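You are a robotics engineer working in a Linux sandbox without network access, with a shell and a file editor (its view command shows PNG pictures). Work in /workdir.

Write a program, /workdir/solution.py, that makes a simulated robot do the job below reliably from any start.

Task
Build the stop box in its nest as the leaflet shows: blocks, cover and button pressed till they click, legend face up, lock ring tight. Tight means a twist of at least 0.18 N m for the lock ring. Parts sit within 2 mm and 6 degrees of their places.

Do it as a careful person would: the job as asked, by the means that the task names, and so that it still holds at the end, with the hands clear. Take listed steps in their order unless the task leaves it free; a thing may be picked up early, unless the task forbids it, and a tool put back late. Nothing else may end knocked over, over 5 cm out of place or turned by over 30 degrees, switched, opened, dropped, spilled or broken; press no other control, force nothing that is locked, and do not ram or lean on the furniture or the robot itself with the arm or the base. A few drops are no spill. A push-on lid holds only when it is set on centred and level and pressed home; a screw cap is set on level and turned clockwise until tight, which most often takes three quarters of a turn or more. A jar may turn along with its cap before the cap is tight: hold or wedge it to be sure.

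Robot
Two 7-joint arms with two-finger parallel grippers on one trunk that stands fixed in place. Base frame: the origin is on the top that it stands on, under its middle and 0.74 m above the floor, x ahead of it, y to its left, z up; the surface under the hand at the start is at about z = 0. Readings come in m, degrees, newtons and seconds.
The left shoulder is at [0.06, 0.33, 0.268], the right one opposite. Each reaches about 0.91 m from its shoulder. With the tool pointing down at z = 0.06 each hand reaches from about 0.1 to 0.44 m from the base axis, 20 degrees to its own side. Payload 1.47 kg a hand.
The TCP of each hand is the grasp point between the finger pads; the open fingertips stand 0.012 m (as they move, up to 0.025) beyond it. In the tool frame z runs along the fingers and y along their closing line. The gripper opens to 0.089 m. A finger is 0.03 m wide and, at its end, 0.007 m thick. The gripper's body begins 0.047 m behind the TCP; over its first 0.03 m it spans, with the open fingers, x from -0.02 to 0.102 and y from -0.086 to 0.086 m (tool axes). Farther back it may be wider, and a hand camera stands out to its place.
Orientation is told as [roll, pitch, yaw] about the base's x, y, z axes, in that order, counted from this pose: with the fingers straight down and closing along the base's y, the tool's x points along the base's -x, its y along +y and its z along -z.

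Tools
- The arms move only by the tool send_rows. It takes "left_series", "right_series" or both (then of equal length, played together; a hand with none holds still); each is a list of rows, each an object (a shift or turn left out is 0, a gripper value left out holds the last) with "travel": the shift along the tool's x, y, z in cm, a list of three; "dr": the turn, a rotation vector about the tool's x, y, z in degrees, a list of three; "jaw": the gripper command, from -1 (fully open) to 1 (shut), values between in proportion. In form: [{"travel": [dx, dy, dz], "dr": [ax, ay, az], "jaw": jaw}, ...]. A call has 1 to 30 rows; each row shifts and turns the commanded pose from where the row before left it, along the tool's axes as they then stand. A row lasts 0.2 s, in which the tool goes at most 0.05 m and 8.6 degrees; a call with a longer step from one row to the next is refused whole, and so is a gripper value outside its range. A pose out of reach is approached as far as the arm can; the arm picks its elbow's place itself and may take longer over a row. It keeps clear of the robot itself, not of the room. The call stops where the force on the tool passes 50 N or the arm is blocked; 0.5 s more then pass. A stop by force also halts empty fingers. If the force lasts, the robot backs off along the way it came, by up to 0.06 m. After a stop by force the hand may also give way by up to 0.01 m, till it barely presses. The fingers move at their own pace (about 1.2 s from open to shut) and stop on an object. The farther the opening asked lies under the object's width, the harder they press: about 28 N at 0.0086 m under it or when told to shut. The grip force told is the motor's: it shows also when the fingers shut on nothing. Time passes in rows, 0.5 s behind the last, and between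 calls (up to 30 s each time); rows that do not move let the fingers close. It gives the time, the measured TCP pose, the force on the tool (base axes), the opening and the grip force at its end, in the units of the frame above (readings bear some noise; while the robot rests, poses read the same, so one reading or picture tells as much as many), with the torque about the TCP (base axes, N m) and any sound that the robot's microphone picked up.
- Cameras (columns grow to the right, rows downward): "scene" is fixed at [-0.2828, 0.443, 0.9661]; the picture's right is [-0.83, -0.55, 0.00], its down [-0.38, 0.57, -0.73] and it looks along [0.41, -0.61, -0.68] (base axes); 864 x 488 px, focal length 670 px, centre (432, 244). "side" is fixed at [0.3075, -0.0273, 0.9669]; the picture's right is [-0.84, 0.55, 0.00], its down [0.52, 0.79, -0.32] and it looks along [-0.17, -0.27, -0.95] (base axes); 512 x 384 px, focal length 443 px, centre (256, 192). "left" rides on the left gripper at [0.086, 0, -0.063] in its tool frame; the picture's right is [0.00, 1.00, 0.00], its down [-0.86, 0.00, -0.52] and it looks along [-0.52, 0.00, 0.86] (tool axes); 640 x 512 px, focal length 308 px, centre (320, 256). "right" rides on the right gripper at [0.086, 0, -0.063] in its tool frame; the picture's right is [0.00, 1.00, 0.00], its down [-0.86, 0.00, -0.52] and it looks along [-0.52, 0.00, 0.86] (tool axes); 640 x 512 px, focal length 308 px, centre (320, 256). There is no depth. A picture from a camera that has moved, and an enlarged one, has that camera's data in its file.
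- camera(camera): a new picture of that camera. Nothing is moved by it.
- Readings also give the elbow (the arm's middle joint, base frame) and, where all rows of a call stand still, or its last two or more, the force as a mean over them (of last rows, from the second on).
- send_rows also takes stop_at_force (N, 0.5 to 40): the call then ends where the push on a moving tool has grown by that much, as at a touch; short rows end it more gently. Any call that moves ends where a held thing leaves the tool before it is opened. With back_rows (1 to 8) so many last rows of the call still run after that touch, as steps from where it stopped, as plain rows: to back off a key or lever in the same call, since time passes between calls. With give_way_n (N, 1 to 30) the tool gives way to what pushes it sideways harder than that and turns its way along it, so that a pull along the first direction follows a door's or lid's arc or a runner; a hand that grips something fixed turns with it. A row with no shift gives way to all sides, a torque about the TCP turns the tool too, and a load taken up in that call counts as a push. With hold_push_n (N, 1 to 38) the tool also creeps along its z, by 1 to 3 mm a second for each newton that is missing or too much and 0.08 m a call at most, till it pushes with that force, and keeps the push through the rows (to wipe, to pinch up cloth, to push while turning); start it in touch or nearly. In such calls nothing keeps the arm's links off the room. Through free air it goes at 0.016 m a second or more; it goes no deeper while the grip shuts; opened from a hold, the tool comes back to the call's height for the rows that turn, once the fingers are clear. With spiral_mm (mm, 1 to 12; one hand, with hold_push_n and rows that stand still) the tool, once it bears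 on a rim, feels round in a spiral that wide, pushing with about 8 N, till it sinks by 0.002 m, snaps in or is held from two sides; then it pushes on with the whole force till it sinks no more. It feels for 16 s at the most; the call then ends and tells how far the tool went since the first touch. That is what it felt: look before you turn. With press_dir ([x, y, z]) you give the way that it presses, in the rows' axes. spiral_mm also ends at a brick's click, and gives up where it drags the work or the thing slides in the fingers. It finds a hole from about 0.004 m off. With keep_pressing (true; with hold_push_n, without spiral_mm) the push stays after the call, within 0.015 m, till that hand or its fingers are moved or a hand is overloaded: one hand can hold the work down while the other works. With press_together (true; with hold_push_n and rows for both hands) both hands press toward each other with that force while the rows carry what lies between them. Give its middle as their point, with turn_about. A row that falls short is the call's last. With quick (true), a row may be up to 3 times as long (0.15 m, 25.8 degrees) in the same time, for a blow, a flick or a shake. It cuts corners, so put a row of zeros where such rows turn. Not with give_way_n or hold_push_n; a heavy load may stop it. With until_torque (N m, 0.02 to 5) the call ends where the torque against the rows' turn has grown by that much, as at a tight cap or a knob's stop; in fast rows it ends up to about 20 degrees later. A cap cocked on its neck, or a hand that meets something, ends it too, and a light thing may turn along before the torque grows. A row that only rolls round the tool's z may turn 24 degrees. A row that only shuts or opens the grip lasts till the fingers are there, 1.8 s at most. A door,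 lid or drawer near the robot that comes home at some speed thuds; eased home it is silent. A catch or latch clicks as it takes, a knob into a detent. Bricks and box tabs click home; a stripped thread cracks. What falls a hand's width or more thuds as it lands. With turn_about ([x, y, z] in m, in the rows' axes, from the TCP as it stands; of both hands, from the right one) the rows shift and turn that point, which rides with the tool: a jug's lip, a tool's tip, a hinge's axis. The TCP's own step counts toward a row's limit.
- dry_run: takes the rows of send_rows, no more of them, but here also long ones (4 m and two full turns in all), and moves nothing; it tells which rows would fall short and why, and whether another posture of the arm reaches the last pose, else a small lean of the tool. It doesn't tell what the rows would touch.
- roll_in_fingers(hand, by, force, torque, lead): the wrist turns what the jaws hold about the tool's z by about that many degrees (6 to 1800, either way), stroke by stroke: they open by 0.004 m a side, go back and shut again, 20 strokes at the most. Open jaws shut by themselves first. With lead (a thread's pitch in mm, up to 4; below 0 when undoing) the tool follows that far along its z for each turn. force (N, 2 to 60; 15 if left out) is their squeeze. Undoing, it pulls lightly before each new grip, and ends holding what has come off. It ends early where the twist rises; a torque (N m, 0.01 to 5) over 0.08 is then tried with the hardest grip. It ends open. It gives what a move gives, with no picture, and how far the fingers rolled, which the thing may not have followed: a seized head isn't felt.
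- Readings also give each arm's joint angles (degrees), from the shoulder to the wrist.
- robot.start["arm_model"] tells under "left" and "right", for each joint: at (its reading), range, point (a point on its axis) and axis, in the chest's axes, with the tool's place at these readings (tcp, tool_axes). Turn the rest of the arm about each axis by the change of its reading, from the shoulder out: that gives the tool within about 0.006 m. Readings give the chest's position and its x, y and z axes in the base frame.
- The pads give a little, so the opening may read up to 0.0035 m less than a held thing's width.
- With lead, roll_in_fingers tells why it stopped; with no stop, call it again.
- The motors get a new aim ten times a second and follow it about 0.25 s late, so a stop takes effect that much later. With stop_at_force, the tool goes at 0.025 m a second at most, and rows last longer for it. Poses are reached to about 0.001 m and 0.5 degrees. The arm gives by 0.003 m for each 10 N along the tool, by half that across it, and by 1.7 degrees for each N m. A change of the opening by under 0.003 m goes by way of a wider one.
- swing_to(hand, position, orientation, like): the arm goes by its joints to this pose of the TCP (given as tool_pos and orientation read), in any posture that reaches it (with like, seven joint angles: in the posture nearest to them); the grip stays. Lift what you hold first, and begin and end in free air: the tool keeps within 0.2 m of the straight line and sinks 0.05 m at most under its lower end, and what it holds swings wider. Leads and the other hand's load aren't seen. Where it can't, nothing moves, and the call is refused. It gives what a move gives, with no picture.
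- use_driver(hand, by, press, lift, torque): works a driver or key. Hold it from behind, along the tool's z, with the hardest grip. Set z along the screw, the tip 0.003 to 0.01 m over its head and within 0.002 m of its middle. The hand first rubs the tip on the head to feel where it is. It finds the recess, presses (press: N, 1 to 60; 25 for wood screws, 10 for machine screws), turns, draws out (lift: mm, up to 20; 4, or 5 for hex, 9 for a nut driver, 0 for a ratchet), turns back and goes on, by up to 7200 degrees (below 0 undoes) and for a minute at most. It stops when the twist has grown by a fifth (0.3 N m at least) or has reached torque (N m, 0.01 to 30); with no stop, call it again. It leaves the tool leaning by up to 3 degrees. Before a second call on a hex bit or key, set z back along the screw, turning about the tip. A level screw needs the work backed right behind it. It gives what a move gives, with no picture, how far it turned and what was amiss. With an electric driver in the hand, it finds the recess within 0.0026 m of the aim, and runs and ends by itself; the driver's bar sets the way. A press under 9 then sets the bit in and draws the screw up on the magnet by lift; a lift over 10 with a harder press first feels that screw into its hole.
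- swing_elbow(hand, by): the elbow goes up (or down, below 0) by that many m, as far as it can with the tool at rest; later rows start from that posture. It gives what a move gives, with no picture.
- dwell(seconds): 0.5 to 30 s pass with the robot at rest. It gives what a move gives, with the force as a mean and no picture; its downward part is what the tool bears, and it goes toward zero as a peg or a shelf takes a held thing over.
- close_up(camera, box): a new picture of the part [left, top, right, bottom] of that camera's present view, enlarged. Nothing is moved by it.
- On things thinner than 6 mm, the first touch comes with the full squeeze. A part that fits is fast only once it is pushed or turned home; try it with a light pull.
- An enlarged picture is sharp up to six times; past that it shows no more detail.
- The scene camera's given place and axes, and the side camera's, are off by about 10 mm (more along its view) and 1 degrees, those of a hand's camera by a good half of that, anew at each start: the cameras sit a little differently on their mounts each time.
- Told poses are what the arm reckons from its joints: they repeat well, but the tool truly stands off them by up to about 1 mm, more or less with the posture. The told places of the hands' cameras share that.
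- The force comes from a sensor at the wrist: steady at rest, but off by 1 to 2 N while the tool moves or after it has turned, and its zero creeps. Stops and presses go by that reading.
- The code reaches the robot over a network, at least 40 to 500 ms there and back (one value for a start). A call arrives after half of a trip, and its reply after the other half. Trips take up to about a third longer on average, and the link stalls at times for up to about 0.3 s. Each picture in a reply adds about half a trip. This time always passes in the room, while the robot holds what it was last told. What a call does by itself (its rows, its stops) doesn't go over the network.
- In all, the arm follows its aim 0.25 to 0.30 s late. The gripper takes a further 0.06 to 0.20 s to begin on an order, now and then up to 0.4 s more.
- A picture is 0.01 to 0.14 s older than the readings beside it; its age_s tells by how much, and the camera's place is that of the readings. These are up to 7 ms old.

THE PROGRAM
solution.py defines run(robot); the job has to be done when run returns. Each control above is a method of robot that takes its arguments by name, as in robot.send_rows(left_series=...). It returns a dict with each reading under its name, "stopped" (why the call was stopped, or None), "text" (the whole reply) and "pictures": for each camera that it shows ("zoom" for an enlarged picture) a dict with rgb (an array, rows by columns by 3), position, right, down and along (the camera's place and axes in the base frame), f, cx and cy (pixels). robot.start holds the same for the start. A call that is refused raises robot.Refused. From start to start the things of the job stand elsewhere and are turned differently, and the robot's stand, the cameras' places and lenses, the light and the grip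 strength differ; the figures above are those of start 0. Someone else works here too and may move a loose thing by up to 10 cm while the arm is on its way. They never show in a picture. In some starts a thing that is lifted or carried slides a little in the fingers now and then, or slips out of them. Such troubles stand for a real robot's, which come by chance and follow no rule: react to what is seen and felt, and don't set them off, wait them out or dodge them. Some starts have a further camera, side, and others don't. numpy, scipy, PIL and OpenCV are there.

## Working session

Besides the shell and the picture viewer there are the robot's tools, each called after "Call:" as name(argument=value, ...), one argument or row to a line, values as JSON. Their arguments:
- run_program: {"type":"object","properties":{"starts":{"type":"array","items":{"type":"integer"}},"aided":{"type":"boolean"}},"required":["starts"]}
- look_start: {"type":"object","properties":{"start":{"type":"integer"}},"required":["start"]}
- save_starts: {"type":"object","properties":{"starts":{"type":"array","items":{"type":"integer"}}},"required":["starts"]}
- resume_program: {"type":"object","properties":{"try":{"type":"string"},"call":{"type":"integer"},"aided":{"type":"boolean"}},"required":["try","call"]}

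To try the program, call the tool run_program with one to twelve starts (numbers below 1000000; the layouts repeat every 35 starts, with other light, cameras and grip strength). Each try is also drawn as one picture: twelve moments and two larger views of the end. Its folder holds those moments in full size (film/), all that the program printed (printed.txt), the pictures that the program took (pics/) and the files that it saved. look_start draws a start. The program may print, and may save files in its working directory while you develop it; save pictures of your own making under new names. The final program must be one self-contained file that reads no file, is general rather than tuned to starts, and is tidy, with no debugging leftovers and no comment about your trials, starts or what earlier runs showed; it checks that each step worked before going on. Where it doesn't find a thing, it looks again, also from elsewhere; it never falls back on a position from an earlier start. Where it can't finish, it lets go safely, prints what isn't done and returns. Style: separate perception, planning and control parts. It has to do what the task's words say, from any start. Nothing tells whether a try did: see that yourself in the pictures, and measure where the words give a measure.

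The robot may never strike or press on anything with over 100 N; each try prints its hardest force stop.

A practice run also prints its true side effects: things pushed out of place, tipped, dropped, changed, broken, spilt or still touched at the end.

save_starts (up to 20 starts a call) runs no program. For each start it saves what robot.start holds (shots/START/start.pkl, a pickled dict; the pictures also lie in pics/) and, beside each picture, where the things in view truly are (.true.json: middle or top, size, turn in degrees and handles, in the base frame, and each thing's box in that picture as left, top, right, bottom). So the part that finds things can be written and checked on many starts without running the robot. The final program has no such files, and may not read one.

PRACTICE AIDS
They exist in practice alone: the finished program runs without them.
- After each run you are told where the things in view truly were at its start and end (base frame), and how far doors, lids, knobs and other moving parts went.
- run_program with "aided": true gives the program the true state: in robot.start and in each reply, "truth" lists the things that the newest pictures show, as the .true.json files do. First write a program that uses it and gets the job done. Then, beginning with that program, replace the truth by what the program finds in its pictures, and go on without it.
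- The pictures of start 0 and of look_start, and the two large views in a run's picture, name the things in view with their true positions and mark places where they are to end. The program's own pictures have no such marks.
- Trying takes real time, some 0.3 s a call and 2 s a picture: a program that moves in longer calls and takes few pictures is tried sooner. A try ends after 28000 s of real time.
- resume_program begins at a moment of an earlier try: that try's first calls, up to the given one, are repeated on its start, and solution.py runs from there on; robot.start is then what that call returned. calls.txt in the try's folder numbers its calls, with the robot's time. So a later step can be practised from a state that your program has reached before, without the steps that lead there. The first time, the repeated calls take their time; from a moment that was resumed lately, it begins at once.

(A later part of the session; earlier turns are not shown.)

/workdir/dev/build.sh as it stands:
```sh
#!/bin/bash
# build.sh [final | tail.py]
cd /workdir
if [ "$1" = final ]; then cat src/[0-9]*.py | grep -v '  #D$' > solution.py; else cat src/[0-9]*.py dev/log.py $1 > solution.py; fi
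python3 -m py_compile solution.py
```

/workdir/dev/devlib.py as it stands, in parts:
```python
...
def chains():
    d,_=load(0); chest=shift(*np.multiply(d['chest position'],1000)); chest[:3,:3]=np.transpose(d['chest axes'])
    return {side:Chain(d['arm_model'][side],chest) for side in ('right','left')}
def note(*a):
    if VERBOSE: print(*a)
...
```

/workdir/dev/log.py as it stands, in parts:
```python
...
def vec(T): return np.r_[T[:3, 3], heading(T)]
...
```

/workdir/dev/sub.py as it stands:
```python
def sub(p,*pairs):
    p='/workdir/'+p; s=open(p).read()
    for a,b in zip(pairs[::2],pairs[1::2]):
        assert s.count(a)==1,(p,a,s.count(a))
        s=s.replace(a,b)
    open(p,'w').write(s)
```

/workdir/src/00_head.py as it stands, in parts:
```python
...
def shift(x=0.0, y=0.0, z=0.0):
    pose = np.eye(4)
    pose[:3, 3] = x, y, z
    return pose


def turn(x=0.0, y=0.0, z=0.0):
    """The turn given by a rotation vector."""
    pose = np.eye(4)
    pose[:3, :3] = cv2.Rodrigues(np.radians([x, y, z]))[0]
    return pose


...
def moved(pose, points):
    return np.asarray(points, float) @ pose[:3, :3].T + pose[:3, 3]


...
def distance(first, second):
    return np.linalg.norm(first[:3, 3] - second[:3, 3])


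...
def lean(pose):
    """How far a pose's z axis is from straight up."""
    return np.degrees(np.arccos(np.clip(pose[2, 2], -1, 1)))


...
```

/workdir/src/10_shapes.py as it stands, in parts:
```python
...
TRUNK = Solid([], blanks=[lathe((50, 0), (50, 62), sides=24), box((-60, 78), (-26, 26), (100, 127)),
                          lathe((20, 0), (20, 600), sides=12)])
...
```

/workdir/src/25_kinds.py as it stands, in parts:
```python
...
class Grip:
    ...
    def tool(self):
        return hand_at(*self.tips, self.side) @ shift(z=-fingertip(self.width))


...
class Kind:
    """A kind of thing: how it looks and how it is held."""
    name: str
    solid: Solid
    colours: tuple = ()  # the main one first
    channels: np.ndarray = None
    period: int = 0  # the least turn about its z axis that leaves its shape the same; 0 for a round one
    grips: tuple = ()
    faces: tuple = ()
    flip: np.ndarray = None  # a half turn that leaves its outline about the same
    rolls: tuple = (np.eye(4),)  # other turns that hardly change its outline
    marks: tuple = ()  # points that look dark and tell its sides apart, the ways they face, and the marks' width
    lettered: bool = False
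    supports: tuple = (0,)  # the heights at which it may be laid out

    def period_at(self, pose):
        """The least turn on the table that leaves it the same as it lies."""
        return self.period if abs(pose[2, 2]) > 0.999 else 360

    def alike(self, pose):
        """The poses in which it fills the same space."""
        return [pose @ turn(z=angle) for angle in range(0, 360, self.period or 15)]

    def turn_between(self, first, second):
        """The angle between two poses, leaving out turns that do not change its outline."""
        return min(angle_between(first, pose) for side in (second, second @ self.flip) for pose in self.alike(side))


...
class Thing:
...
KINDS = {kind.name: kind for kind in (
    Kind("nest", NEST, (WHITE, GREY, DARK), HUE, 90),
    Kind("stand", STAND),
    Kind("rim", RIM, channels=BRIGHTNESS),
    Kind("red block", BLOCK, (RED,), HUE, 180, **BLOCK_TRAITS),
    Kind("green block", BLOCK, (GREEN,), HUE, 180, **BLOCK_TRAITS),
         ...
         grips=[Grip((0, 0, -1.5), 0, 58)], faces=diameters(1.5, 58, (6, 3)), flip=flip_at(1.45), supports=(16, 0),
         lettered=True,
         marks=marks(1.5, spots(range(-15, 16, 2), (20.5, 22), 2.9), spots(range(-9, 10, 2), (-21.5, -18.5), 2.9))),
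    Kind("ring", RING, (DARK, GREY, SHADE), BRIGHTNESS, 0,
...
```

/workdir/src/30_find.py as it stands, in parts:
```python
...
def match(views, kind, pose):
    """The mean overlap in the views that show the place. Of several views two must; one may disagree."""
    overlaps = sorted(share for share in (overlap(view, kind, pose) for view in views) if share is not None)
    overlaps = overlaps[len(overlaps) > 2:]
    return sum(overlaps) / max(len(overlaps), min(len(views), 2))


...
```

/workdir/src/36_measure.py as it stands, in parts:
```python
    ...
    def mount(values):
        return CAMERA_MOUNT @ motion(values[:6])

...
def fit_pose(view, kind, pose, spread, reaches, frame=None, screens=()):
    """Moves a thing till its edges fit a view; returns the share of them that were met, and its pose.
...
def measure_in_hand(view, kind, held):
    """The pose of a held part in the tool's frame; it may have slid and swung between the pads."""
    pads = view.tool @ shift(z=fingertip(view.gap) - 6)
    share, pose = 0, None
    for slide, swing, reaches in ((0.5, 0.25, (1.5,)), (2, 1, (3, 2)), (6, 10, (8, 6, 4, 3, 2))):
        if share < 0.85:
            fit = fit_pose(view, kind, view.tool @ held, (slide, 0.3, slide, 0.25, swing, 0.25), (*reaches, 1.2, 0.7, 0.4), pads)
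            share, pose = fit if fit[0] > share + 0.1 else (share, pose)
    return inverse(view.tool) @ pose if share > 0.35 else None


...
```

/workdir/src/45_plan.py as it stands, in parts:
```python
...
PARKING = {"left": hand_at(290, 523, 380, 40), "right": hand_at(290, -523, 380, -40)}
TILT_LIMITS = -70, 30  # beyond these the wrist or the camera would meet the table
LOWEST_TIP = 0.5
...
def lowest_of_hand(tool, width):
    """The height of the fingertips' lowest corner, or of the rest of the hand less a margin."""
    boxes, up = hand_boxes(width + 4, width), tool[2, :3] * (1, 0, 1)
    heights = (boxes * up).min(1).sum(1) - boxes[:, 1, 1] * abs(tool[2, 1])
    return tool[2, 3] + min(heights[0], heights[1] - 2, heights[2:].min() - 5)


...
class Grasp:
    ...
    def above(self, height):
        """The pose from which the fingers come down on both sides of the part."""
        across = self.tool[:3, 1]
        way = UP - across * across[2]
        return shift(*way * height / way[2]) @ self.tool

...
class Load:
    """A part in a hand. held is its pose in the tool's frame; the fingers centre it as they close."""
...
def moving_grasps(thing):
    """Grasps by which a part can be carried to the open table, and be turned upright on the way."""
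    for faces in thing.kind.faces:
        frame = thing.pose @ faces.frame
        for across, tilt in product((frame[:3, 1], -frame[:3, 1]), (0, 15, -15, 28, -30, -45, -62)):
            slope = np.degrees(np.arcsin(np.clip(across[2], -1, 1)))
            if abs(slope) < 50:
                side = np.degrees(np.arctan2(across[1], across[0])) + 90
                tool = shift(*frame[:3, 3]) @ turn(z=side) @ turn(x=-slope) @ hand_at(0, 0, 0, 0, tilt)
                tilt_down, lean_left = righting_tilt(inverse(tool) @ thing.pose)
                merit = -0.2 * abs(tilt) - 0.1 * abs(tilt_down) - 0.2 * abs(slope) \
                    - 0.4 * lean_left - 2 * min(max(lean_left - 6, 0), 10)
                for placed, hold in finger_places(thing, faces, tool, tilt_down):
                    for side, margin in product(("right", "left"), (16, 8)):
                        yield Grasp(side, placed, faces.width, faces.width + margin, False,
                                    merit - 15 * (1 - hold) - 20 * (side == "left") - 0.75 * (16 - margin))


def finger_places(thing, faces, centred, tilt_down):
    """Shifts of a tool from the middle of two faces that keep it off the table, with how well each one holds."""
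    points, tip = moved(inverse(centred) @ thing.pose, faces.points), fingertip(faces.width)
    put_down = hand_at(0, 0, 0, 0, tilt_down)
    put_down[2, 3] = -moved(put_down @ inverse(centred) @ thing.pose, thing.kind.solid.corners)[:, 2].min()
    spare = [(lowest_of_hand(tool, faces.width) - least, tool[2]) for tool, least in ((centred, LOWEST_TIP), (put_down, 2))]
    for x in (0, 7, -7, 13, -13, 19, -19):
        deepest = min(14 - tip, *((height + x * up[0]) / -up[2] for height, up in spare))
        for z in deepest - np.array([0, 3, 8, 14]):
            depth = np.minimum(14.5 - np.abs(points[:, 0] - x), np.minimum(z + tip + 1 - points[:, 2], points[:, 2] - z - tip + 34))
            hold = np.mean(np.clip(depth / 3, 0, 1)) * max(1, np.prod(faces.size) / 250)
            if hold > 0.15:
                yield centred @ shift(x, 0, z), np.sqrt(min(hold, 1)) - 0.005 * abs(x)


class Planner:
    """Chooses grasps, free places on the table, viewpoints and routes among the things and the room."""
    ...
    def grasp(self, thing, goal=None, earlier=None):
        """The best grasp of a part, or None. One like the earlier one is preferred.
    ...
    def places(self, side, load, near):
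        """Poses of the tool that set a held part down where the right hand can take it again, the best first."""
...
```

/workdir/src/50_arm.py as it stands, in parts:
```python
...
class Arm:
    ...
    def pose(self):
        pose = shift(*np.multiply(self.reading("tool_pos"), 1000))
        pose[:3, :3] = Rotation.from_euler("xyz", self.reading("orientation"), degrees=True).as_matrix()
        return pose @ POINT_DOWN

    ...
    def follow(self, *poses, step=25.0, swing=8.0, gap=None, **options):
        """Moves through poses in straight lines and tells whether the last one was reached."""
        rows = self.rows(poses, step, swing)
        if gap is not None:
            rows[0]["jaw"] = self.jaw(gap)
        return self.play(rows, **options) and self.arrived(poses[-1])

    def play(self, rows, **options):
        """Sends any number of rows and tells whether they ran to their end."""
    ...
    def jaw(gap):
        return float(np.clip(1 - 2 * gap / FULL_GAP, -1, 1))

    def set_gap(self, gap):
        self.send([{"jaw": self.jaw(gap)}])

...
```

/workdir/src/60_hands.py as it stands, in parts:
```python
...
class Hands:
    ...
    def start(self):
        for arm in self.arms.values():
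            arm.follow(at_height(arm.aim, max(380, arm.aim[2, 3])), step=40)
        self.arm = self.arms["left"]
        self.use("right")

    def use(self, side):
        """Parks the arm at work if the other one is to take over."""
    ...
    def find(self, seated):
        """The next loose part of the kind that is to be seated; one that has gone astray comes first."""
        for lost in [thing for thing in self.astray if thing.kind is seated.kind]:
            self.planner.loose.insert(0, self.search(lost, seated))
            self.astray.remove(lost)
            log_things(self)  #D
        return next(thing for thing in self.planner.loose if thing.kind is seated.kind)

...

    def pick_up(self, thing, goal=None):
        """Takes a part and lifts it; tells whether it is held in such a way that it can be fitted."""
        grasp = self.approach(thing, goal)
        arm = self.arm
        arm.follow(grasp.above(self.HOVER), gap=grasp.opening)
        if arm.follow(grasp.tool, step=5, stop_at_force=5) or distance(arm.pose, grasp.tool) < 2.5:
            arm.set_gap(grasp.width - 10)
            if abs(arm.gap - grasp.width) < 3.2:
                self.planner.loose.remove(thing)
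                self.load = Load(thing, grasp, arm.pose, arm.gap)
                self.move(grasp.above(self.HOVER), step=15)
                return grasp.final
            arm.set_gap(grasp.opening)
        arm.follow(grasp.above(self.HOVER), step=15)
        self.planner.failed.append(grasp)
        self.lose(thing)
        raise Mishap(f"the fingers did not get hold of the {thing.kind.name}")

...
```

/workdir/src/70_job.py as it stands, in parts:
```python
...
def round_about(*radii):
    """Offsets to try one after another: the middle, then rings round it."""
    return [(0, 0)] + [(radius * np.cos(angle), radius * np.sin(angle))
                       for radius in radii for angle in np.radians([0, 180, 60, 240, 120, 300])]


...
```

```bash
cd /workdir && grep -B9 -E "RESULT.*gap 4[0-9]" runs/031_start*/log.txt | grep -v "^--" | sed 's/runs.031_//; s/.log.txt//; s/  */ /g' | cut -c1-150
```

```text
start0- 73.6 r send_ 10 [367.5 47.4 89.6 -19.7] F [ 0.3 0.4 -0.4] tz 0.01 gap 73.6 0.1 J [ 14 1 124 71]
start0-view 11
start0-view 12
start0-settle legend 0.98 [1. 0.]
start0-fit legend [-0.05 0.3 -0. -0. -0. 0. ] 1.0
start0- 74.9 r send_ 2 [368.2 48.4 60.7 -19.7] F [ 0. 0.2 -0.4] tz 0.0 gap 73.6 0.0 J [ 18 1 124 71]
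start0- 77.1 r send_ 8 [367.7 48.2 20.5 -19.7] F [0.2 0.1 0.3] tz -0.01 gap 73.6 0.0 J [ 23 1 125 71]
start0- 79.0 r send_ 1 [368.3 49.1 24.1 -19.8] F [1.1 1.4 2.4] tz 0.0 gap 46.8 0.0 J [ 23 1 125 71]
start0- 80.2 r send_ 3 [367.9 48.9 61. -19.8] F [0.1 0.2 0.4] tz 0.0 gap 47.5 0.0 J [ 18 1 124 71]
start0:RESULT plain z -0.1 3.5 gap 46.8 -> 47.5 [1.1, 1.4, 2.4] [-0.05 -0.06 0. ] err [0.95 0.3 ]
start0-view 17
start0-view 18
start0-settle legend 0.97 [1. 1.]
start0-fit legend [-0.23 0.61 0. -0. -0. 0. ] 1.0
start0- 130.0 r send_ 3 [409.7 59.8 64.2 -31.5] F [-0.4 -0.1 0.4] tz -0.02 gap 64.1 0.1 J [ 27 8 110 60]
start0- 131.4 r send_ 4 [410.4 59.3 29.3 -31.6] F [-1.2 0.2 1.5] tz -0.03 gap 64.1 0.1 J [ 31 8 110 58]
start0- 132.8 r send_ 11 [410. 58.9 28. -31.7] F [-0.8 -0.6 0.2] tz -0.1 gap 63.5 0.1 J [ 31 8 111 58] stopped in row 4 (right hand): the force on the
start0- 134.2 r send_ 1 [411.3 59.9 30.5 -31.9] F [-0.3 -0.2 1.1] tz -0.03 gap 48.1 0.3 J [ 31 8 110 58] stopped in row 1 (right hand): the held thing
start0- 135.4 r send_ 3 [411.3 59.5 70.2 -31.9] F [-0.2 0.1 -0.1] tz -0.01 gap 47.5 0.1 J [ 27 8 110 60]
start0:RESULT tilt20 z 4.1 6.6 gap 48.1 -> 47.5 [-0.3, -0.2, 1.1] [ 0.04 -0.01 0.02] err [0.77 0.61]
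start0-view 21
start0-view 22
start0-settle legend 0.96 [1. 0.]
start0-fit legend [ 0.2 -0.46 0. 0. 0. -0. ] 1.0
start0- 166.6 r send_ 4 [403.9 50. 64.5 -22.4] F [-0.1 0.5 0.2] tz 0.04 gap 64.4 0.0 J [ 32 7 103 46]
start0- 167.9 r send_ 4 [404.2 49.2 30.1 -22.5] F [-1.1 0.6 2.2] tz 0.01 gap 64.4 0.0 J [ 35 7 104 44]
start0- 169.2 r send_ 11 [404.2 49.5 29.2 -22.6] F [-2.1 -0.3 2. ] tz -0.12 gap 64.8 0.0 J [ 35 7 104 44] stopped in row 4 (right hand): the force on 
start0- 170.6 r send_ 1 [404.3 49.4 30.9 -22.7] F [-2.9 0.1 4.3] tz -0.07 gap 48.1 1.2 J [ 35 7 104 44]
start0- 171.6 r send_ 3 [405.7 49.2 41.8 -22.8] F [0.3 0.6 1.1] tz 0.02 gap 47.5 0.0 J [ 34 7 104 45] stopped in row 3 (right hand): the held thing le
start0:RESULT tilt30 z 4.5 6.2 gap 48.1 -> 47.5 [-2.9, 0.1, 4.3] [0.07 0.19 0.04] err [1.2 0.54]
start2- 116.8 r send_ 3 [239.8 -64.2 89.5 82.6] F [0.1 0. 0.1] tz 0.01 gap 74.8 0.1 J [-14 2 158 -27]
start2-view 15
start2-view 16
start2-settle legend 0.95 [-1. -1.]
start2-fit legend [ 0.39 0.3 -0. 0. -0. 0. ] 1.0
start2- 118.8 r send_ 2 [240. -63.7 62.1 82.6] F [ 0.1 0.1 -0.1] tz 0.0 gap 74.8 0.0 J [ -9 2 159 -27]
start2- 121.2 r send_ 8 [240.2 -63.8 22.2 82.6] F [-0.2 0.1 0.2] tz 0.0 gap 74.8 0.0 J [ 0 2 159 -27]
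start2- 122.8 r send_ 1 [241.5 -62. 25.7 82.6] F [ 2.3 -0.7 7.5] tz 0.02 gap 48.8 3.4 J [ -1 2 159 -28]
start2- 124.0 r send_ 3 [239.8 -63.1 34.5 82.6] F [0. 0.4 0.6] tz 0.0 gap 47.6 0.0 J [ -3 3 159 -27] stopped in row 3 (right hand): the held thing lef
start2:RESULT plainhigh z 0.1 3.6 gap 48.8 -> 47.6 [2.3, -0.7, 7.5] [ 0.17 -0.07 -0.02] err [-0.61 -0.7 ]
```

```bash
cd /workdir && cat > dev/ins.py <<'EOF'
import sys,re,glob,numpy as np
np.set_printoptions(precision=1,suppress=True,linewidth=200,floatmode='fixed')
LIM={'block':3.5,'gland':5,'cover':3.5,'legend':6,'ring':1.5,'button':6}
def nums(s): return [float(x) for x in re.findall(r'-?\d+\.?\d*(?:e-?\d+)?',s.replace('float64',''))]
def load(runs):
    out={}
    for d in sorted(sum((glob.glob(f'/workdir/runs/{r}_start*') for r in runs),[])):
        L=open(d+'/log.txt').read().split('\n'); cur=None; name='zz'; view=None
        for i,l in enumerate(L):
            if l.startswith('STEP'): name=l[5:]
            if l.startswith('view'): view=int(l[5:])
            m=re.match(r'\s+[\d.]+ r \w+ \d+ \[([^\]]*)\]',l)
            if m: pose=nums(m[1])
            if l.startswith('fit '+name) and L[i+1].startswith(('fit rim','fit cover')) and not L[i+2].startswith('fit'):
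                cur=dict(run=d.split('/')[-1],view=view,fit=nums(l[l.index('['):]),box=nums(L[i+1][L[i+1].index('['):]),tries=[],pose=pose,truth=L[i+2][L[i+2].find('['):] if L[i+2].startswith('truth') else '')
                out.setdefault(name.split()[-1],[]).append(cur)
            if l.startswith('insert') and cur: cur['tries'].append(nums(l)+pose)
    return out
if __name__=='__main__':
  for n,cs in load(sys.argv[1:]).items():
    print(n)
    for c in cs:
        w=next((k for k,t in enumerate(c['tries']) if t[2]<LIM[n]),None); f=c['fit']; b=c['box']
        print('  ',c['run'].replace('start','s'),'fit x %.1f y %.1f z %.1f p %.1f sh %.2f'%(f[0],f[1],f[2],f[4],f[6]),'box %.1f %.1f %.1f'%(b[0],b[1],b[5]),'hd %d'%c['pose'][3],'win',w,None if w is None else np.array(c['tries'][w][:3]),c['truth'][:22])
EOF
python3 dev/ins.py 030
```

```text
block
   030_s0 fit x -1.1 y 0.2 z -0.1 p 0.8 sh 0.88 box -0.3 -0.4 -0.1 hd -90 win 5 [-0.4  0.6  0.6] [-0.15 -0.4  -0.4 ] ya
   030_s0 fit x -0.1 y 0.1 z -0.4 p 0.4 sh 0.83 box -0.1 -0.1 0.1 hd -89 win 0 [0.0 0.0 0.8] [-0.11 -0.39  1.03] ya
   030_s0 fit x 0.6 y 0.1 z -0.8 p -0.1 sh 0.82 box -0.1 0.2 0.1 hd -89 win 0 [0.0 0.0 1.1] [-0.26 -0.84  0.38] ya
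   030_s11 fit x 0.5 y -0.1 z 4.3 p 1.9 sh 0.98 box -0.2 -0.3 -0.3 hd -90 win 0 [0.0 0.0 0.7] [ 0.31 -0.11  0.27] ya
   030_s11 fit x 0.1 y -0.1 z -0.7 p 0.2 sh 0.98 box 0.3 -0.5 0.2 hd -90 win 0 [0.0 0.0 1.4] [ 0.74 -0.4   0.47] ya
   030_s11 fit x -0.1 y -0.1 z -0.5 p 0.1 sh 0.98 box 0.1 -0.1 0.1 hd -90 win 0 [0.0 0.0 2.3] [0.72 0.03 0.59] yaw -
   030_s14 fit x 0.1 y 0.0 z 4.0 p 1.2 sh 0.99 box -0.1 -1.3 -0.2 hd -89 win 0 [0.0 0.0 0.9] [-0.24 -0.33  0.64] ya
   030_s14 fit x -0.3 y 0.1 z -0.4 p 0.1 sh 0.87 box 0.1 0.5 -0.0 hd -90 win 0 [0.0 0.0 0.7] [-0.17 -0.11  0.63] ya
   030_s14 fit x -0.5 y 0.0 z -0.7 p 0.1 sh 0.99 box 0.2 0.1 0.1 hd -90 win 1 [0.8 0.0 0.8] [ 0.28 -0.78  0.75] ya
   030_s23 fit x -0.3 y -0.0 z -0.2 p 0.2 sh 0.98 box -0.1 -0.3 -0.1 hd -90 win 0 [0.0 0.0 0.7] [ 0.52  0.44 -0.04] ya
   030_s23 fit x -0.0 y 0.1 z -0.2 p 0.1 sh 0.95 box 0.5 -0.1 -0.1 hd -90 win 0 [0.0 0.0 0.5] [ 0.38 -0.45 -0.11] ya
   030_s23 fit x 0.2 y -0.1 z -0.3 p 0.2 sh 0.87 box 0.2 -0.2 0.0 hd -90 win 2 [-0.8  0.0  0.3] [0.63 0.25 0.35] yaw 0
   030_s3 fit x -0.9 y -0.1 z -0.3 p 0.0 sh 0.98 box -0.1 -0.1 -0.1 hd -89 win 0 [0.0 0.0 0.3] [ 0.33  0.04 -0.02] ya
   030_s3 fit x -0.0 y -0.1 z -0.2 p 0.1 sh 0.96 box -0.5 0.1 0.1 hd -90 win 0 [0.0 0.0 0.1] [-0.2  -0.18  0.45] ya
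   030_s3 fit x 0.3 y -0.2 z 1.8 p 0.1 sh 0.90 box 0.1 -0.2 -0.1 hd -90 win 0 [0.0 0.0 1.2] [ 0.19 -0.06  0.39] ya
   030_s30 fit x -0.2 y -0.3 z 0.2 p 0.1 sh 0.85 box 0.1 0.2 -0.1 hd -90 win 0 [0.0 0.0 1.1] [-0.01  0.77  0.62] ya
   030_s30 fit x -0.5 y -0.3 z -0.1 p 0.1 sh 0.89 box 0.1 0.6 -0.0 hd -90 win 4 [-0.4 -0.6  2.2] [0.56 1.   1.33] yaw -
   030_s30 fit x -0.0 y -0.3 z -0.9 p 0.2 sh 0.82 box 0.2 -0.1 -0.0 hd -90 win 0 [0.0 0.0 0.7] [0.38 0.84 1.3 ] yaw -
gland
   030_s0 fit x -0.3 y 0.1 z -0.2 p 0.2 sh 0.80 box 0.2 -0.3 -0.1 hd 90 win 0 [0.0 0.0 0.7] [ 0.17 -0.97 -0.07] ya
   030_s11 fit x 1.1 y -0.0 z -0.3 p 7.5 sh 0.67 box 0.2 -0.6 -0.1 hd 90 win None None [ 0.5  -0.04  0.35] ya
   030_s11 fit x 1.3 y 0.0 z -0.0 p 7.5 sh 0.66 box 0.1 0.2 0.0 hd 90 win 6 [ 0.7 -1.2  1.1] [-0.17 -0.64  0.47] ya
   030_s14 fit x 0.1 y 0.0 z -0.3 p 0.2 sh 0.81 box -0.1 0.1 0.1 hd 89 win 0 [0.0 0.0 0.9] [-0.45  0.01  0.88] ya
   030_s23 fit x -0.5 y 0.1 z -0.1 p 0.1 sh 0.86 box -0.7 0.7 0.1 hd 90 win 0 [0.0 0.0 0.5] [ 0.   -0.83 -0.32] ya
   030_s3 fit x -0.3 y -0.1 z -0.0 p 0.2 sh 0.88 box -0.1 0.3 0.1 hd 89 win 0 [0.0 0.0 1.6] [-0.47 -1.09  0.41] ya
   030_s30 fit x -0.1 y -0.2 z -0.6 p 0.1 sh 0.86 box 0.1 -0.5 0.2 hd 89 win 2 [-0.8  0.0  3.0] [-0.51 -0.57  1.24] ya
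cover
   030_s0 fit x -0.3 y 0.2 z -0.5 p 0.2 sh 1.00 box -0.4 0.4 -0.1 hd 0 win 0 [0.0 0.0 0.6] [-0.59 -0.74  2.95] ya
   030_s11 fit x -0.2 y -0.0 z -0.4 p 0.4 sh 0.99 box 0.2 -0.2 0.3 hd 0 win None None [-0.84 -0.39  3.38] ya
   030_s11 fit x 0.0 y -0.0 z 0.1 p 0.3 sh 1.00 box -0.6 0.0 -0.2 hd 0 win 0 [0.0 0.0 3.4] [-0.78 -0.69  3.22] ya
   030_s14 fit x 0.1 y 0.1 z 14.7 p 0.5 sh 1.00 box 0.7 0.3 -0.0 hd 0 win 2 [-0.8  0.0  0.7] [0.04 0.26 3.37] yaw -
   030_s23 fit x -0.7 y 0.2 z 0.1 p 0.5 sh 1.00 box 0.4 0.4 -0.1 hd 0 win 2 [-0.8  0.0  0.2] [-1.28 -0.04  2.91] ya
   030_s3 fit x -0.7 y -0.1 z 0.0 p 0.6 sh 1.00 box 0.2 0.3 -0.2 hd 0 win 2 [-0.8  0.0  0.5] [-1.23 -0.82  2.99] ya
   030_s30 fit x -0.2 y -0.2 z -0.7 p 0.4 sh 1.00 box -0.8 -0.0 0.1 hd 0 win 5 [-0.4  0.6  1.7] [-1.14  0.46  3.8 ] ya
legend
   030_s0 fit x -0.5 y 0.1 z -0.3 p -0.4 sh 0.96 box -0.1 -0.0 -0.2 hd 0 win 4 [-0.4 -0.6  3.8] [-0.2  -0.26 -0.42] ya
   030_s11 fit x -0.5 y -0.0 z -0.0 p -0.2 sh 0.91 box -0.7 0.9 -0.1 hd 0 win 0 [0.0 0.0 2.9] [-0.59 -0.16  0.66] ya
   030_s14 fit x -0.4 y 0.0 z -0.3 p -0.2 sh 0.94 box -0.3 0.1 -0.0 hd 59 win 0 [0.0 0.0 3.1] [0.42 0.05 0.67] yaw -
   030_s23 fit x -0.4 y 0.1 z 0.3 p -0.2 sh 0.92 box -0.5 -0.4 0.2 hd 0 win 2 [-0.8  0.0  3.1] [-0.75 -0.65 -0.15] ya
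   030_s30 fit x -0.3 y -0.3 z -0.1 p -0.2 sh 0.95 box -0.7 0.5 0.1 hd 0 win 3 [0.4 0.6 3.3] [-1.25  0.76  0.68] ya
ring
   030_s0 fit x -0.4 y 0.2 z -0.1 p 0.2 sh 0.88 box 0.2 -0.1 0.2 hd -15 win 0 [0.0 0.0 0.2] [-0.26 -1.06 -0.03] ya
   030_s11 fit x 0.2 y -0.0 z 3.5 p 0.5 sh 0.92 box -0.0 0.0 -0.1 hd 0 win 0 [0.0 0.0 0.7] [-0.14 -0.23  0.33] ya
   030_s14 fit x -0.3 y -0.0 z -0.6 p 0.1 sh 0.90 box -0.0 0.1 0.0 hd 45 win 0 [0.0 0.0 0.3] [0.19 0.11 0.26] yaw 1
   030_s23 fit x -0.5 y 0.1 z 0.1 p 0.3 sh 0.92 box -0.0 -0.3 0.0 hd 0 win 0 [0.0 0.0 0.3] [-0.23 -0.03 -0.3 ] ya
   030_s30 fit x -0.4 y -0.3 z -0.3 p 0.2 sh 0.89 box 0.6 0.0 0.1 hd -15 win 0 [0.0 0.0 0.9] [-0.69  0.73  1.12] ya
button
   030_s0 fit x -0.6 y 0.2 z 0.1 p -0.0 sh 0.98 box 0.1 0.3 -0.8 hd -15 win 5 [-0.4  0.6  3.3] [-0.67 -0.28  0.01] ya
   030_s11 fit x -0.7 y -0.0 z 4.1 p 0.7 sh 0.97 box -0.3 0.8 -0.6 hd 0 win 2 [-0.8  0.0  3.0] [-0.86  0.74  1.09] ya
   030_s14 fit x -0.4 y 0.0 z -0.3 p 0.1 sh 0.93 box -0.4 -0.6 -0.6 hd 44 win 2 [-0.8  0.0  3.0] [-0.6  -0.32  0.39] ya
   030_s23 fit x -0.5 y 0.2 z 0.3 p -0.0 sh 0.98 box -0.2 -0.0 -0.8 hd 0 win 2 [-0.8  0.0  3.5] [-1.32 -0.19  0.55] ya
   030_s30 fit x -0.5 y -0.3 z -0.5 p 0.1 sh 0.96 box 0.1 -0.1 -0.2 hd -14 win None None [-1.93  0.5   0.81] ya
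   030_s30 fit x 0.0 y -0.0 z -0.0 p 0.0 sh 0.97 box 0.1 0.1 0.2 hd -14 win 2 [-1.4  0.0  2.8] [-1.86  0.51  0.63] ya
```

```bash
cd /workdir/dev && cat > /tmp/e.py <<'EOF'
from sub import sub
sub('src/25_kinds.py','''    lettered: bool = False
''','''    lettered: bool = False
    thin: bool = False
    steady: float = 6  # the lean from which it safely settles upright
''','''         lettered=True,
''','''         lettered=True, thin=True, steady=78,
''')
sub('src/45_plan.py','TILT_LIMITS = -70, 30','TILT_LIMITS = -72, 32','(0, 15, -15, 28, -30, -45, -62)','(0, 15, -15, 31, -30, -45, -62)',
'2 * min(max(lean_left - 6, 0), 10)','2 * np.clip(lean_left - thing.kind.steady, 0, 10)')
sub('src/60_hands.py','''        arm = self.arm
        arm.follow(grasp.above(self.HOVER), gap=grasp.opening)
        if arm.follow(grasp.tool, step=5, stop_at_force=5) or distance(arm.pose, grasp.tool) < 2.5:
''','''        arm = self.arm
        if self.reach_round(thing, grasp):
''','''    def pick_up(self''','''    def reach_round(self, thing, grasp):
        """Lowers the open fingers round a part; round a thin one on the table, they feel for the table."""
        arm = self.arm
        if thing.kind.thin and lowest_of_hand(grasp.tool, grasp.width) < 1:
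            arm.follow(grasp.above(self.HOVER), gap=grasp.width + 6)
            if arm.follow(grasp.above(5), step=5, stop_at_force=5):
                arm.follow(grasp.above(-4), step=1, stop_at_force=2)
        else:
            arm.follow(grasp.above(self.HOVER), gap=grasp.opening)
            arm.follow(grasp.tool, step=5, stop_at_force=5)
        return distance(arm.pose, grasp.tool) < 2.5

    def pick_up(self''')
sub('src/36_measure.py','''    for slide, swing, reaches in ((0.5, 0.25, (1.5,)), (2, 1, (3, 2)), (6, 10, (8, 6, 4, 3, 2))):
        if share < 0.85:
            fit = fit_pose(view, kind, view.tool @ held, (slide, 0.3, slide, 0.25, swing, 0.25), (*reaches, 1.2, 0.7, 0.4), pads)
''','''    for across, along, swing, reaches in ((0.1, 1, 0.25, (1.5,)), (0.2, 4, 1, (5, 3, 2)), (6, 8, 10, (8, 6, 4, 3, 2))):
        if share < 0.85:
            spread = across, 0.3, along, 0.25, swing, 0.25
            fit = fit_pose(view, kind, view.tool @ held, spread, (*reaches, 1.2, 0.7, 0.4), pads)
''')
sub('src/70_job.py','[0, 180, 60, 240, 120, 300]','[180, 0, 120, 240, 60, 300]')
EOF
PYTHONPATH=. python3 /tmp/e.py
cat > p2.py <<'EOF'
from devlib import *
P=Planner(chains()); P.room.cloud=TRUNK.cloud
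for name,T in (('legend',shift(z=2.9)@turn(x=180)),('legend',shift(z=29.2)@turn(x=90)),('ring',shift(z=16.1)@turn(x=90)),('button',shift(z=28)@turn(x=180)),('button',turn(x=53)),('button',turn(x=90)),('cover',turn(x=137)),('cover',turn(x=90)),('gland',turn(x=180)),('gland',turn(x=60)),('gland',turn(x=90)),('gland',turn(y=-90)),('red block',turn(x=90)),('red block',turn(y=90)),('red block',turn(y=162)),('red block',turn(y=180))):
    k=KINDS[name]; T=shift(300,-80,0)@turn(z=20)@T; T[2,3]-=moved(T,k.solid.corners)[:,2].min()
    th=Thing(k,T,True); P.loose=[th]; g=P.grasp(th)
    if g is None: print(name,'%.0f'%lean(T),None); continue
    load=Load(th,g,g.tool,g.width); P.loose=[]; t=next(P.places(g.side,load,g.tool))
    print(name,'lean %.0f'%lean(T),g.side,'w',g.width,'tool lean %.0f'%(180-lean(g.tool)),'slope %.0f'%np.degrees(np.arcsin(g.tool[2,1])),'cost %.0f'%g.cost,'held',moved(load.held,k.solid.middle),'-> tool lean %.0f part lean %.0f low %.1f'%(180-lean(t),lean(t@load.held),moved(t@load.held,k.solid.corners)[:,2].min()),t[:3,3])
EOF
OMP_NUM_THREADS=1 python3 p2.py
```

```text
legend lean 180 right w 58 tool lean 0 slope 0 cost 74 held [ 0.   0.  19.2] -> tool lean 72 part lean 108 low 0.0 [313.13 -95.81  34.03]
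legend lean 90 right w 58 tool lean 0 slope 0 cost 18 held [-7.05 -0.   17.92] -> tool lean 72 part lean 18 low 0.0 [311.43 -92.88  22.49]
ring lean 90 right w 32.8 tool lean 15 slope 0 cost 18 held [-13.    -0.    17.19] -> tool lean 72 part lean 3 low 0.0 [ 310.16 -106.68   23.51]
button lean 180 right w 39.6 tool lean 31 slope 0 cost 66 held [-1.55  0.   17.06] -> tool lean 72 part lean 77 low 0.0 [311.87 -93.64  26.75]
button lean 53 right w 39.6 tool lean 0 slope 0 cost 7 held [-2.4   0.   19.65] -> tool lean 53 part lean 0 low 0.0 [ 290.61 -100.87   27.74]
button lean 90 right w 39.6 tool lean 15 slope 0 cost 13 held [-2.9   0.   19.58] -> tool lean 72 part lean 3 low -0.0 [ 312.86 -111.35   23.33]
cover lean 137 right w 68 tool lean 31 slope 0 cost 48 held [12.59 -0.   21.5 ] -> tool lean 72 part lean 34 low 0.0 [ 308.23 -119.97   36.06]
cover lean 90 right w 68 tool lean 15 slope 0 cost 13 held [12.65  0.   21.78] -> tool lean 72 part lean 3 low -0.0 [ 316.31 -133.32   24.27]
gland lean 180 right w 33.8 tool lean 15 slope 0 cost 69 held [-6.94  0.05 19.05] -> tool lean 72 part lean 93 low 0.0 [311.94 -77.86  26.11]
gland lean 60 right w 33.8 tool lean 0 slope 0 cost 9 held [-6.78 -0.05 20.9 ] -> tool lean 60 part lean 0 low 0.0 [ 312.69 -108.77   26.68]
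gland lean 90 right w 33.8 tool lean 15 slope 0 cost 14 held [-6.76 -0.05 19.54] -> tool lean 72 part lean 3 low -0.0 [ 328.29 -110.26   23.49]
gland lean 90 right w 26 tool lean 15 slope 0 cost 27 held [-10.12  -0.    13.51] -> tool lean 72 part lean 3 low 0.0 [ 276.86 -104.42   25.02]
red block lean 90 right w 12 tool lean 15 slope 0 cost 13 held [ 1.93  0.   24.2 ] -> tool lean 72 part lean 3 low 0.0 [ 315.81 -132.45   28.45]
red block lean 90 right w 34 tool lean 15 slope 0 cost 13 held [ 1.93 -0.   21.11] -> tool lean 72 part lean 3 low -0.0 [323.59 -84.36  26.92]
red block lean 162 right w 34 tool lean 31 slope 0 cost 58 held [-5.49 -0.   13.94] -> tool lean 72 part lean 59 low 0.0 [322.01 -91.39  25.48]
red block lean 180 right w 12 tool lean 31 slope 0 cost 65 held [ 1.03 -0.   25.6 ] -> tool lean 72 part lean 77 low 0.0 [300.33 -85.36  28.29]
```

```bash
cd /workdir/dev && cat > /tmp/e.py <<'EOF'
from sub import sub
sub('src/45_plan.py','''    spare = [(lowest_of_hand(tool, faces.width) - least, tool[2]) for tool, least in ((centred, LOWEST_TIP), (put_down, 2))]
''','''    spare = [(lowest_of_hand(tool, faces.width) - least, tool[2])
             for tool, least in ((centred, LOWEST_TIP), (put_down, -2 if thing.kind.thin else 2))]
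''')
EOF
PYTHONPATH=. python3 /tmp/e.py; OMP_NUM_THREADS=1 python3 p2.py | head -2
cat > t_fault.py <<'EOF'


# Practice only: makes carried parts fall, to exercise the recovery.
_Hands = Hands
class Hands(_Hands):
    def survey(self, kinds):
        nest = _Hands.survey(self, kinds)
        self.rng = np.random.default_rng(int(self.arm.camera.mount[0, 3] * 1e5) + FAULT_SEED)
        names = FAULT_KINDS or list(self.rng.choice(["red block", "green block", "gland", "cover", "legend", "ring", "button"], FAULT_COUNT, replace=False))
        self.faults = {n: int(self.rng.choice(FAULT_WHEN)) for n in names}
        note("FAULTS", self.faults)
        return nest
    def check_load(self):
        load, arm = self.load, self.arm
        if load and load.grasp.final and load.kind.name in self.faults:
            self.faults[load.kind.name] -= 1
            if self.faults[load.kind.name] <= 0:
                del self.faults[load.kind.name]
                note("FAULT", load.kind.name, vec(arm.pose))
                high = arm.pose[2, 3] > 140
                way = self.rng.uniform(-24, 24, 2) * high
                rows = arm.rows([shift(*way, 3) @ arm.aim @ turn(*self.rng.uniform(-1, 1, 3) * (14, 14, 20) * high)], 8, 5)
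                rows[0]["jaw"] = arm.jaw(load.width + 6)
                arm.play(rows); arm.set_gap(load.width + 6); arm.follow(shift(z=0 if high else 40) @ arm.aim); arm.set_gap(0)
        _Hands.check_load(self)
EOF
(echo 'FAULT_SEED=0; FAULT_KINDS=None; FAULT_COUNT=4; FAULT_WHEN=(1,2,2,3,3,4,5,6)'; cat t_fault.py) > /tmp/tail.py; ./build.sh /tmp/tail.py
```

```text
legend lean 180 right w 58 tool lean 0 slope 0 cost 74 held [ 0.   0.  19.2] -> tool lean 72 part lean 108 low 0.0 [313.13 -95.81  34.03]
legend lean 90 right w 58 tool lean 0 slope 0 cost 16 held [-7.05 -0.    6.15] -> tool lean 72 part lean 18 low 2.6 [305.83 -83.18  21.49]
```

Call:
run_program(
  starts=[3,2,4,7,9,21],
  aided=true,
)

```text
start 3: the program ran to its end; ended at 1692 s after 1324 calls; force stops 0; side effects: none; picture: runs/032_start3/film.png
truly, at the start (base frame, m): cable gland middle [0.406, 0.225, 0.01], turned -121.0 degrees; legend plate middle [0.308, 0.19, 0.018], turned -90.0 degrees; stop box cover middle [0.288, -0.302, 0.031], turned -66.0 degrees; lock ring middle [0.315, -0.003, 0.005], turned -58.0 degrees; mushroom button middle [0.154, -0.127, 0.014], turned 129.0 degrees; red contact block middle [0.416, -0.138, 0.022], turned -142.0 degrees; green contact block middle [0.19, 0.045, 0.022], turned 174.0 degrees; red contact block middle [0.252, 0.154, 0.022], turned -20.0 degrees; leaflet middle [0.559, -0.116, 0.133], turned -91.0 degrees; stop box base middle [0.283, -0.115, 0.021], turned -90.0 degrees; safety goggles middle [0.468, -0.63, 0.257], turned -80.0 degrees; worn brake disc middle [0.233, 0.34, 0.008], turned -80.0 degrees; joint cover middle [0.273, 0.475, 0.083], turned -90.0 degrees
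truly, at the end (base frame, m): cable gland middle [0.406, 0.225, 0.01], turned -121.0 degrees; legend plate middle [0.308, 0.19, 0.018], turned -90.0 degrees; stop box cover middle [0.288, -0.302, 0.031], turned -66.0 degrees; lock ring middle [0.303, -0.012, 0.005], turned -46.0 degrees; mushroom button middle [0.154, -0.127, 0.014], turned 129.0 degrees; red contact block middle [0.2, 0.019, 0.022], turned 60.0 degrees; green contact block middle [0.325, 0.029, 0.006], turned -161.0 degrees; red contact block middle [0.252, 0.154, 0.022], turned -20.0 degrees; stop box base middle [0.283, -0.114, 0.026], turned -90.0 degrees; joint cover middle [0.273, 0.475, 0.083], turned -90.0 degrees; leaflet middle [0.559, -0.116, 0.133], turned -91.0 degrees; worn brake disc middle [0.233, 0.34, 0.008], turned -80.0 degrees; leaflet middle [0.572, 0.545, 0.133], turned -90.0 degrees
truly, parts that move: top tool cabinet drawer slides from 0 (shut) to 375 (open) mm: 0 at the start, 0 to 0 on the way, 0 at the end
Trying again: the red block slipped out of the fingers.
Trying again: the green block did not go in.
Trying again: the green block did not go in.
Trying again: the green block did not go in.
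Trying again: the green block did not go in.
Trying again: the green block did not go in.
Trying again: the green block did not go in.
Trying again: the green block did not go in.
Trying again: the green block did not go in.
Trying again: the green block slipped out of the fingers.
Trying again: the green block slipped out of the fingers.
Trying again: the green block did not go in.
Trying again: the green block slipped out of the fingers.
Trying again: the fingers did not get hold of the green block.
Stopped: the green block could not be fitted. Not done: green block, red block, gland, cover, legend, ring, button.

start 2: the program ran to its end; ended at 969 s after 601 calls; force stops 0; side effects: none; picture: runs/032_start2/film.png
truly, at the start (base frame, m): cable gland middle [0.334, -0.232, 0.01], turned 176.0 degrees; legend plate middle [0.358, -0.06, 0.018], turned -90.0 degrees; stop box cover middle [0.197, -0.491, 0.031], turned 127.0 degrees; lock ring middle [0.301, -0.574, 0.005], turned -81.0 degrees; mushroom button middle [0.489, -0.424, 0.014], turned -3.0 degrees; red contact block middle [0.473, -0.076, 0.022], turned 5.0 degrees; green contact block middle [0.322, -0.166, 0.022], turned 168.0 degrees; red contact block middle [0.461, -0.244, 0.022], turned -67.0 degrees; stop box base middle [0.333, -0.365, 0.021], turned -90.0 degrees; worn brake disc middle [0.283, 0.09, 0.008], turned -80.0 degrees; joint cover middle [0.323, 0.225, 0.083], turned -90.0 degrees; safety goggles middle [0.518, -0.88, 0.257], turned -80.0 degrees; leaflet middle [0.629, -0.338, 0.133], turned -88.0 degrees
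truly, at the end (base frame, m): cable gland middle [0.333, -0.41, 0.025], turned -91.0 degrees; legend plate middle [0.333, -0.365, 0.064], turned -90.0 degrees; stop box cover middle [0.333, -0.365, 0.06], turned 180.0 degrees; lock ring middle [0.333, -0.365, 0.07], turned -163.0 degrees; mushroom button middle [0.333, -0.365, 0.093], turned -85.0 degrees; red contact block middle [0.333, -0.349, 0.032], turned -91.0 degrees; green contact block middle [0.333, -0.365, 0.032], turned 90.0 degrees; red contact block middle [0.333, -0.381, 0.032], turned 89.0 degrees; stop box base middle [0.333, -0.365, 0.021], turned -91.0 degrees; leaflet middle [0.629, -0.338, 0.133], turned -88.0 degrees; joint cover middle [0.323, 0.225, 0.083], turned -90.0 degrees
Trying again: the red block slipped out of the fingers.
Trying again: the red block slipped out of the fingers.
Trying again: the gland slipped out of the fingers.
Trying again: the cover slipped out of the fingers.
Trying again: the legend slipped out of the fingers.
Trying again: the fingers did not get hold of the legend.
Trying again: the legend is not seen on its seat.
Trying again: the button slipped out of the fingers.

start 4: the program ran to its end; ended at 714 s after 511 calls; force stops 0; side effects: none; picture: runs/032_start4/film.png
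truly, at the start (base frame, m): cable gland middle [0.466, -0.318, 0.01], turned -82.0 degrees; legend plate middle [0.358, -0.06, 0.018], turned -90.0 degrees; stop box cover middle [0.37, -0.502, 0.031], turned 132.0 degrees; lock ring middle [0.33, -0.254, 0.005], turned 11.0 degrees; mushroom button middle [0.267, -0.263, 0.014], turned -57.0 degrees; red contact block middle [0.212, -0.321, 0.022], turned -15.0 degrees; green contact block middle [0.418, -0.182, 0.022], turned -152.0 degrees; red contact block middle [0.224, -0.199, 0.022], turned 113.0 degrees; leaflet middle [0.619, -0.276, 0.133], turned -94.0 degrees; worn brake disc middle [0.283, 0.09, 0.008], turned -80.0 degrees; stop box base middle [0.333, -0.365, 0.021], turned -90.0 degrees; leaflet middle [0.622, 0.295, 0.133], turned -90.0 degrees
truly, at the end (base frame, m): cable gland middle [0.333, -0.41, 0.025], turned -91.0 degrees; legend plate middle [0.333, -0.365, 0.064], turned -91.0 degrees; stop box cover middle [0.333, -0.365, 0.06], turned 179.0 degrees; lock ring middle [0.333, -0.365, 0.07], turned -10.0 degrees; mushroom button middle [0.333, -0.365, 0.093], turned -132.0 degrees; red contact block middle [0.333, -0.349, 0.032], turned -91.0 degrees; green contact block middle [0.333, -0.365, 0.032], turned -91.0 degrees; red contact block middle [0.333, -0.381, 0.032], turned -91.0 degrees; stop box base middle [0.333, -0.365, 0.021], turned -91.0 degrees; leaflet middle [0.619, -0.275, 0.133], turned -93.0 degrees; joint cover middle [0.323, 0.225, 0.083], turned -90.0 degrees
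Trying again: the red block slipped out of the fingers.
Trying again: the cover slipped out of the fingers.
Trying again: the ring slipped out of the fingers.
Trying again: the button slipped out of the fingers.

start 7: the program ran to its end; ended at 882 s after 628 calls; force stops 0; side effects: none; picture: runs/032_start7/film.png
truly, at the start (base frame, m): cable gland middle [0.342, -0.201, 0.01], turned -56.0 degrees; legend plate middle [0.358, -0.06, 0.018], turned -90.0 degrees; stop box cover middle [0.382, -0.562, 0.031], turned 6.0 degrees; lock ring middle [0.414, -0.201, 0.005], turned 173.0 degrees; mushroom button middle [0.231, -0.373, 0.014], turned -145.0 degrees; red contact block middle [0.136, -0.143, 0.022], turned 18.0 degrees; green contact block middle [0.435, -0.306, 0.022], turned -14.0 degrees; red contact block middle [0.325, -0.274, 0.022], turned -52.0 degrees; stop box base middle [0.333, -0.365, 0.021], turned -90.0 degrees; joint cover middle [0.323, 0.225, 0.083], turned -90.0 degrees; leaflet middle [0.628, -0.337, 0.133], turned -89.0 degrees; worn brake disc middle [0.283, 0.09, 0.008], turned -80.0 degrees; safety goggles middle [0.518, -0.88, 0.257], turned -80.0 degrees; leaflet middle [0.622, 0.295, 0.133], turned -90.0 degrees
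truly, at the end (base frame, m): cable gland middle [0.333, -0.41, 0.025], turned -91.0 degrees; legend plate middle [0.333, -0.365, 0.064], turned -89.0 degrees; stop box cover middle [0.333, -0.365, 0.06], turned -91.0 degrees; lock ring middle [0.333, -0.365, 0.07], turned 120.0 degrees; mushroom button middle [0.333, -0.365, 0.093], turned -12.0 degrees; red contact block middle [0.333, -0.349, 0.032], turned -91.0 degrees; green contact block middle [0.333, -0.365, 0.032], turned 89.0 degrees; red contact block middle [0.333, -0.381, 0.032], turned 89.0 degrees; stop box base middle [0.333, -0.365, 0.021], turned -91.0 degrees; leaflet middle [0.628, -0.337, 0.133], turned -89.0 degrees; joint cover middle [0.323, 0.225, 0.083], turned -90.0 degrees
Trying again: the red block slipped out of the fingers.
Trying again: the green block slipped out of the fingers.
Trying again: the gland slipped out of the fingers.
Trying again: the fingers did not get hold of the gland.
Trying again: the fingers did not get hold of the gland.
Trying again: the button slipped out of the fingers.

start 9: the program ran to its end; ended at 1049 s after 659 calls; force stops 0; side effects: none; picture: runs/032_start9/film.png
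truly, at the start (base frame, m): cable gland middle [0.442, -0.08, 0.01], turned 76.0 degrees; legend plate middle [0.358, -0.06, 0.018], turned -90.0 degrees; stop box cover middle [0.45, -0.286, 0.031], turned -155.0 degrees; lock ring middle [0.224, -0.451, 0.005], turned -79.0 degrees; mushroom button middle [0.281, -0.191, 0.014], turned -26.0 degrees; red contact block middle [0.314, -0.292, 0.022], turned 145.0 degrees; green contact block middle [0.438, -0.174, 0.022], turned -172.0 degrees; red contact block middle [0.157, 0.002, 0.022], turned 58.0 degrees; stop box base middle [0.333, -0.365, 0.021], turned -90.0 degrees; leaflet middle [0.626, -0.357, 0.133], turned -87.0 degrees; joint cover middle [0.323, 0.225, 0.083], turned -90.0 degrees; worn brake disc middle [0.283, 0.09, 0.008], turned -80.0 degrees; leaflet middle [0.622, 0.295, 0.133], turned -90.0 degrees
truly, at the end (base frame, m): cable gland middle [0.333, -0.41, 0.025], turned -91.0 degrees; legend plate middle [0.333, -0.365, 0.064], turned -92.0 degrees; stop box cover middle [0.333, -0.365, 0.06], turned -1.0 degrees; lock ring middle [0.333, -0.365, 0.07], turned -145.0 degrees; mushroom button middle [0.333, -0.365, 0.093], turned -57.0 degrees; red contact block middle [0.333, -0.349, 0.032], turned -90.0 degrees; green contact block middle [0.333, -0.365, 0.032], turned -91.0 degrees; red contact block middle [0.333, -0.381, 0.032], turned -91.0 degrees; stop box base middle [0.333, -0.365, 0.021], turned -91.0 degrees; leaflet middle [0.626, -0.357, 0.133], turned -87.0 degrees; joint cover middle [0.323, 0.225, 0.083], turned -90.0 degrees
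Trying again: the fingers did not get hold of the gland.
Trying again: the fingers did not get hold of the gland.
Trying again: the gland slipped out of the fingers.
Trying again: the gland slipped out of the fingers.
Trying again: the cover slipped out of the fingers.
Trying again: the legend slipped out of the fingers.
Trying again: the legend slipped out of the fingers.
Trying again: the ring slipped out of the fingers.

start 21: the program ran to its end; ended at 1044 s after 573 calls; force stops 0; side effects: none; picture: runs/032_start21/film.png
truly, at the start (base frame, m): cable gland middle [0.366, -0.209, 0.01], turned -144.0 degrees; legend plate middle [0.358, -0.06, 0.018], turned -90.0 degrees; stop box cover middle [0.281, -0.231, 0.031], turned 18.0 degrees; lock ring middle [0.414, -0.472, 0.005], turned 12.0 degrees; mushroom button middle [0.23, -0.54, 0.014], turned 77.0 degrees; red contact block middle [0.21, -0.404, 0.022], turned 30.0 degrees; green contact block middle [0.128, -0.063, 0.022], turned 173.0 degrees; red contact block middle [0.296, -0.086, 0.022], turned -33.0 degrees; leaflet middle [0.611, -0.235, 0.133], turned -92.0 degrees; stop box base middle [0.333, -0.365, 0.021], turned -90.0 degrees; joint cover middle [0.323, 0.225, 0.083], turned -90.0 degrees; leaflet middle [0.622, 0.295, 0.133], turned -90.0 degrees; worn brake disc middle [0.283, 0.09, 0.008], turned -80.0 degrees; safety goggles middle [0.518, -0.88, 0.257], turned -80.0 degrees
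truly, at the end (base frame, m): cable gland middle [0.334, -0.41, 0.025], turned -90.0 degrees; legend plate middle [0.334, -0.365, 0.073], turned -89.0 degrees; stop box cover middle [0.333, -0.365, 0.06], turned -90.0 degrees; lock ring middle [0.414, -0.472, 0.005], turned 12.0 degrees; mushroom button middle [0.23, -0.54, 0.014], turned 77.0 degrees; red contact block middle [0.333, -0.381, 0.032], turned -90.0 degrees; green contact block middle [0.333, -0.365, 0.032], turned 90.0 degrees; red contact block middle [0.333, -0.349, 0.032], turned 90.0 degrees; joint cover middle [0.323, 0.225, 0.083], turned -90.0 degrees
Trying again: the red block slipped out of the fingers.
Trying again: the green block slipped out of the fingers.
Trying again: the red block slipped out of the fingers.
Trying again: the red block slipped out of the fingers.
Trying again: the cover slipped out of the fingers.
Trying again: the legend slipped out of the fingers.
Stopped: the legend was not found. Not done: legend, ring, button.
```

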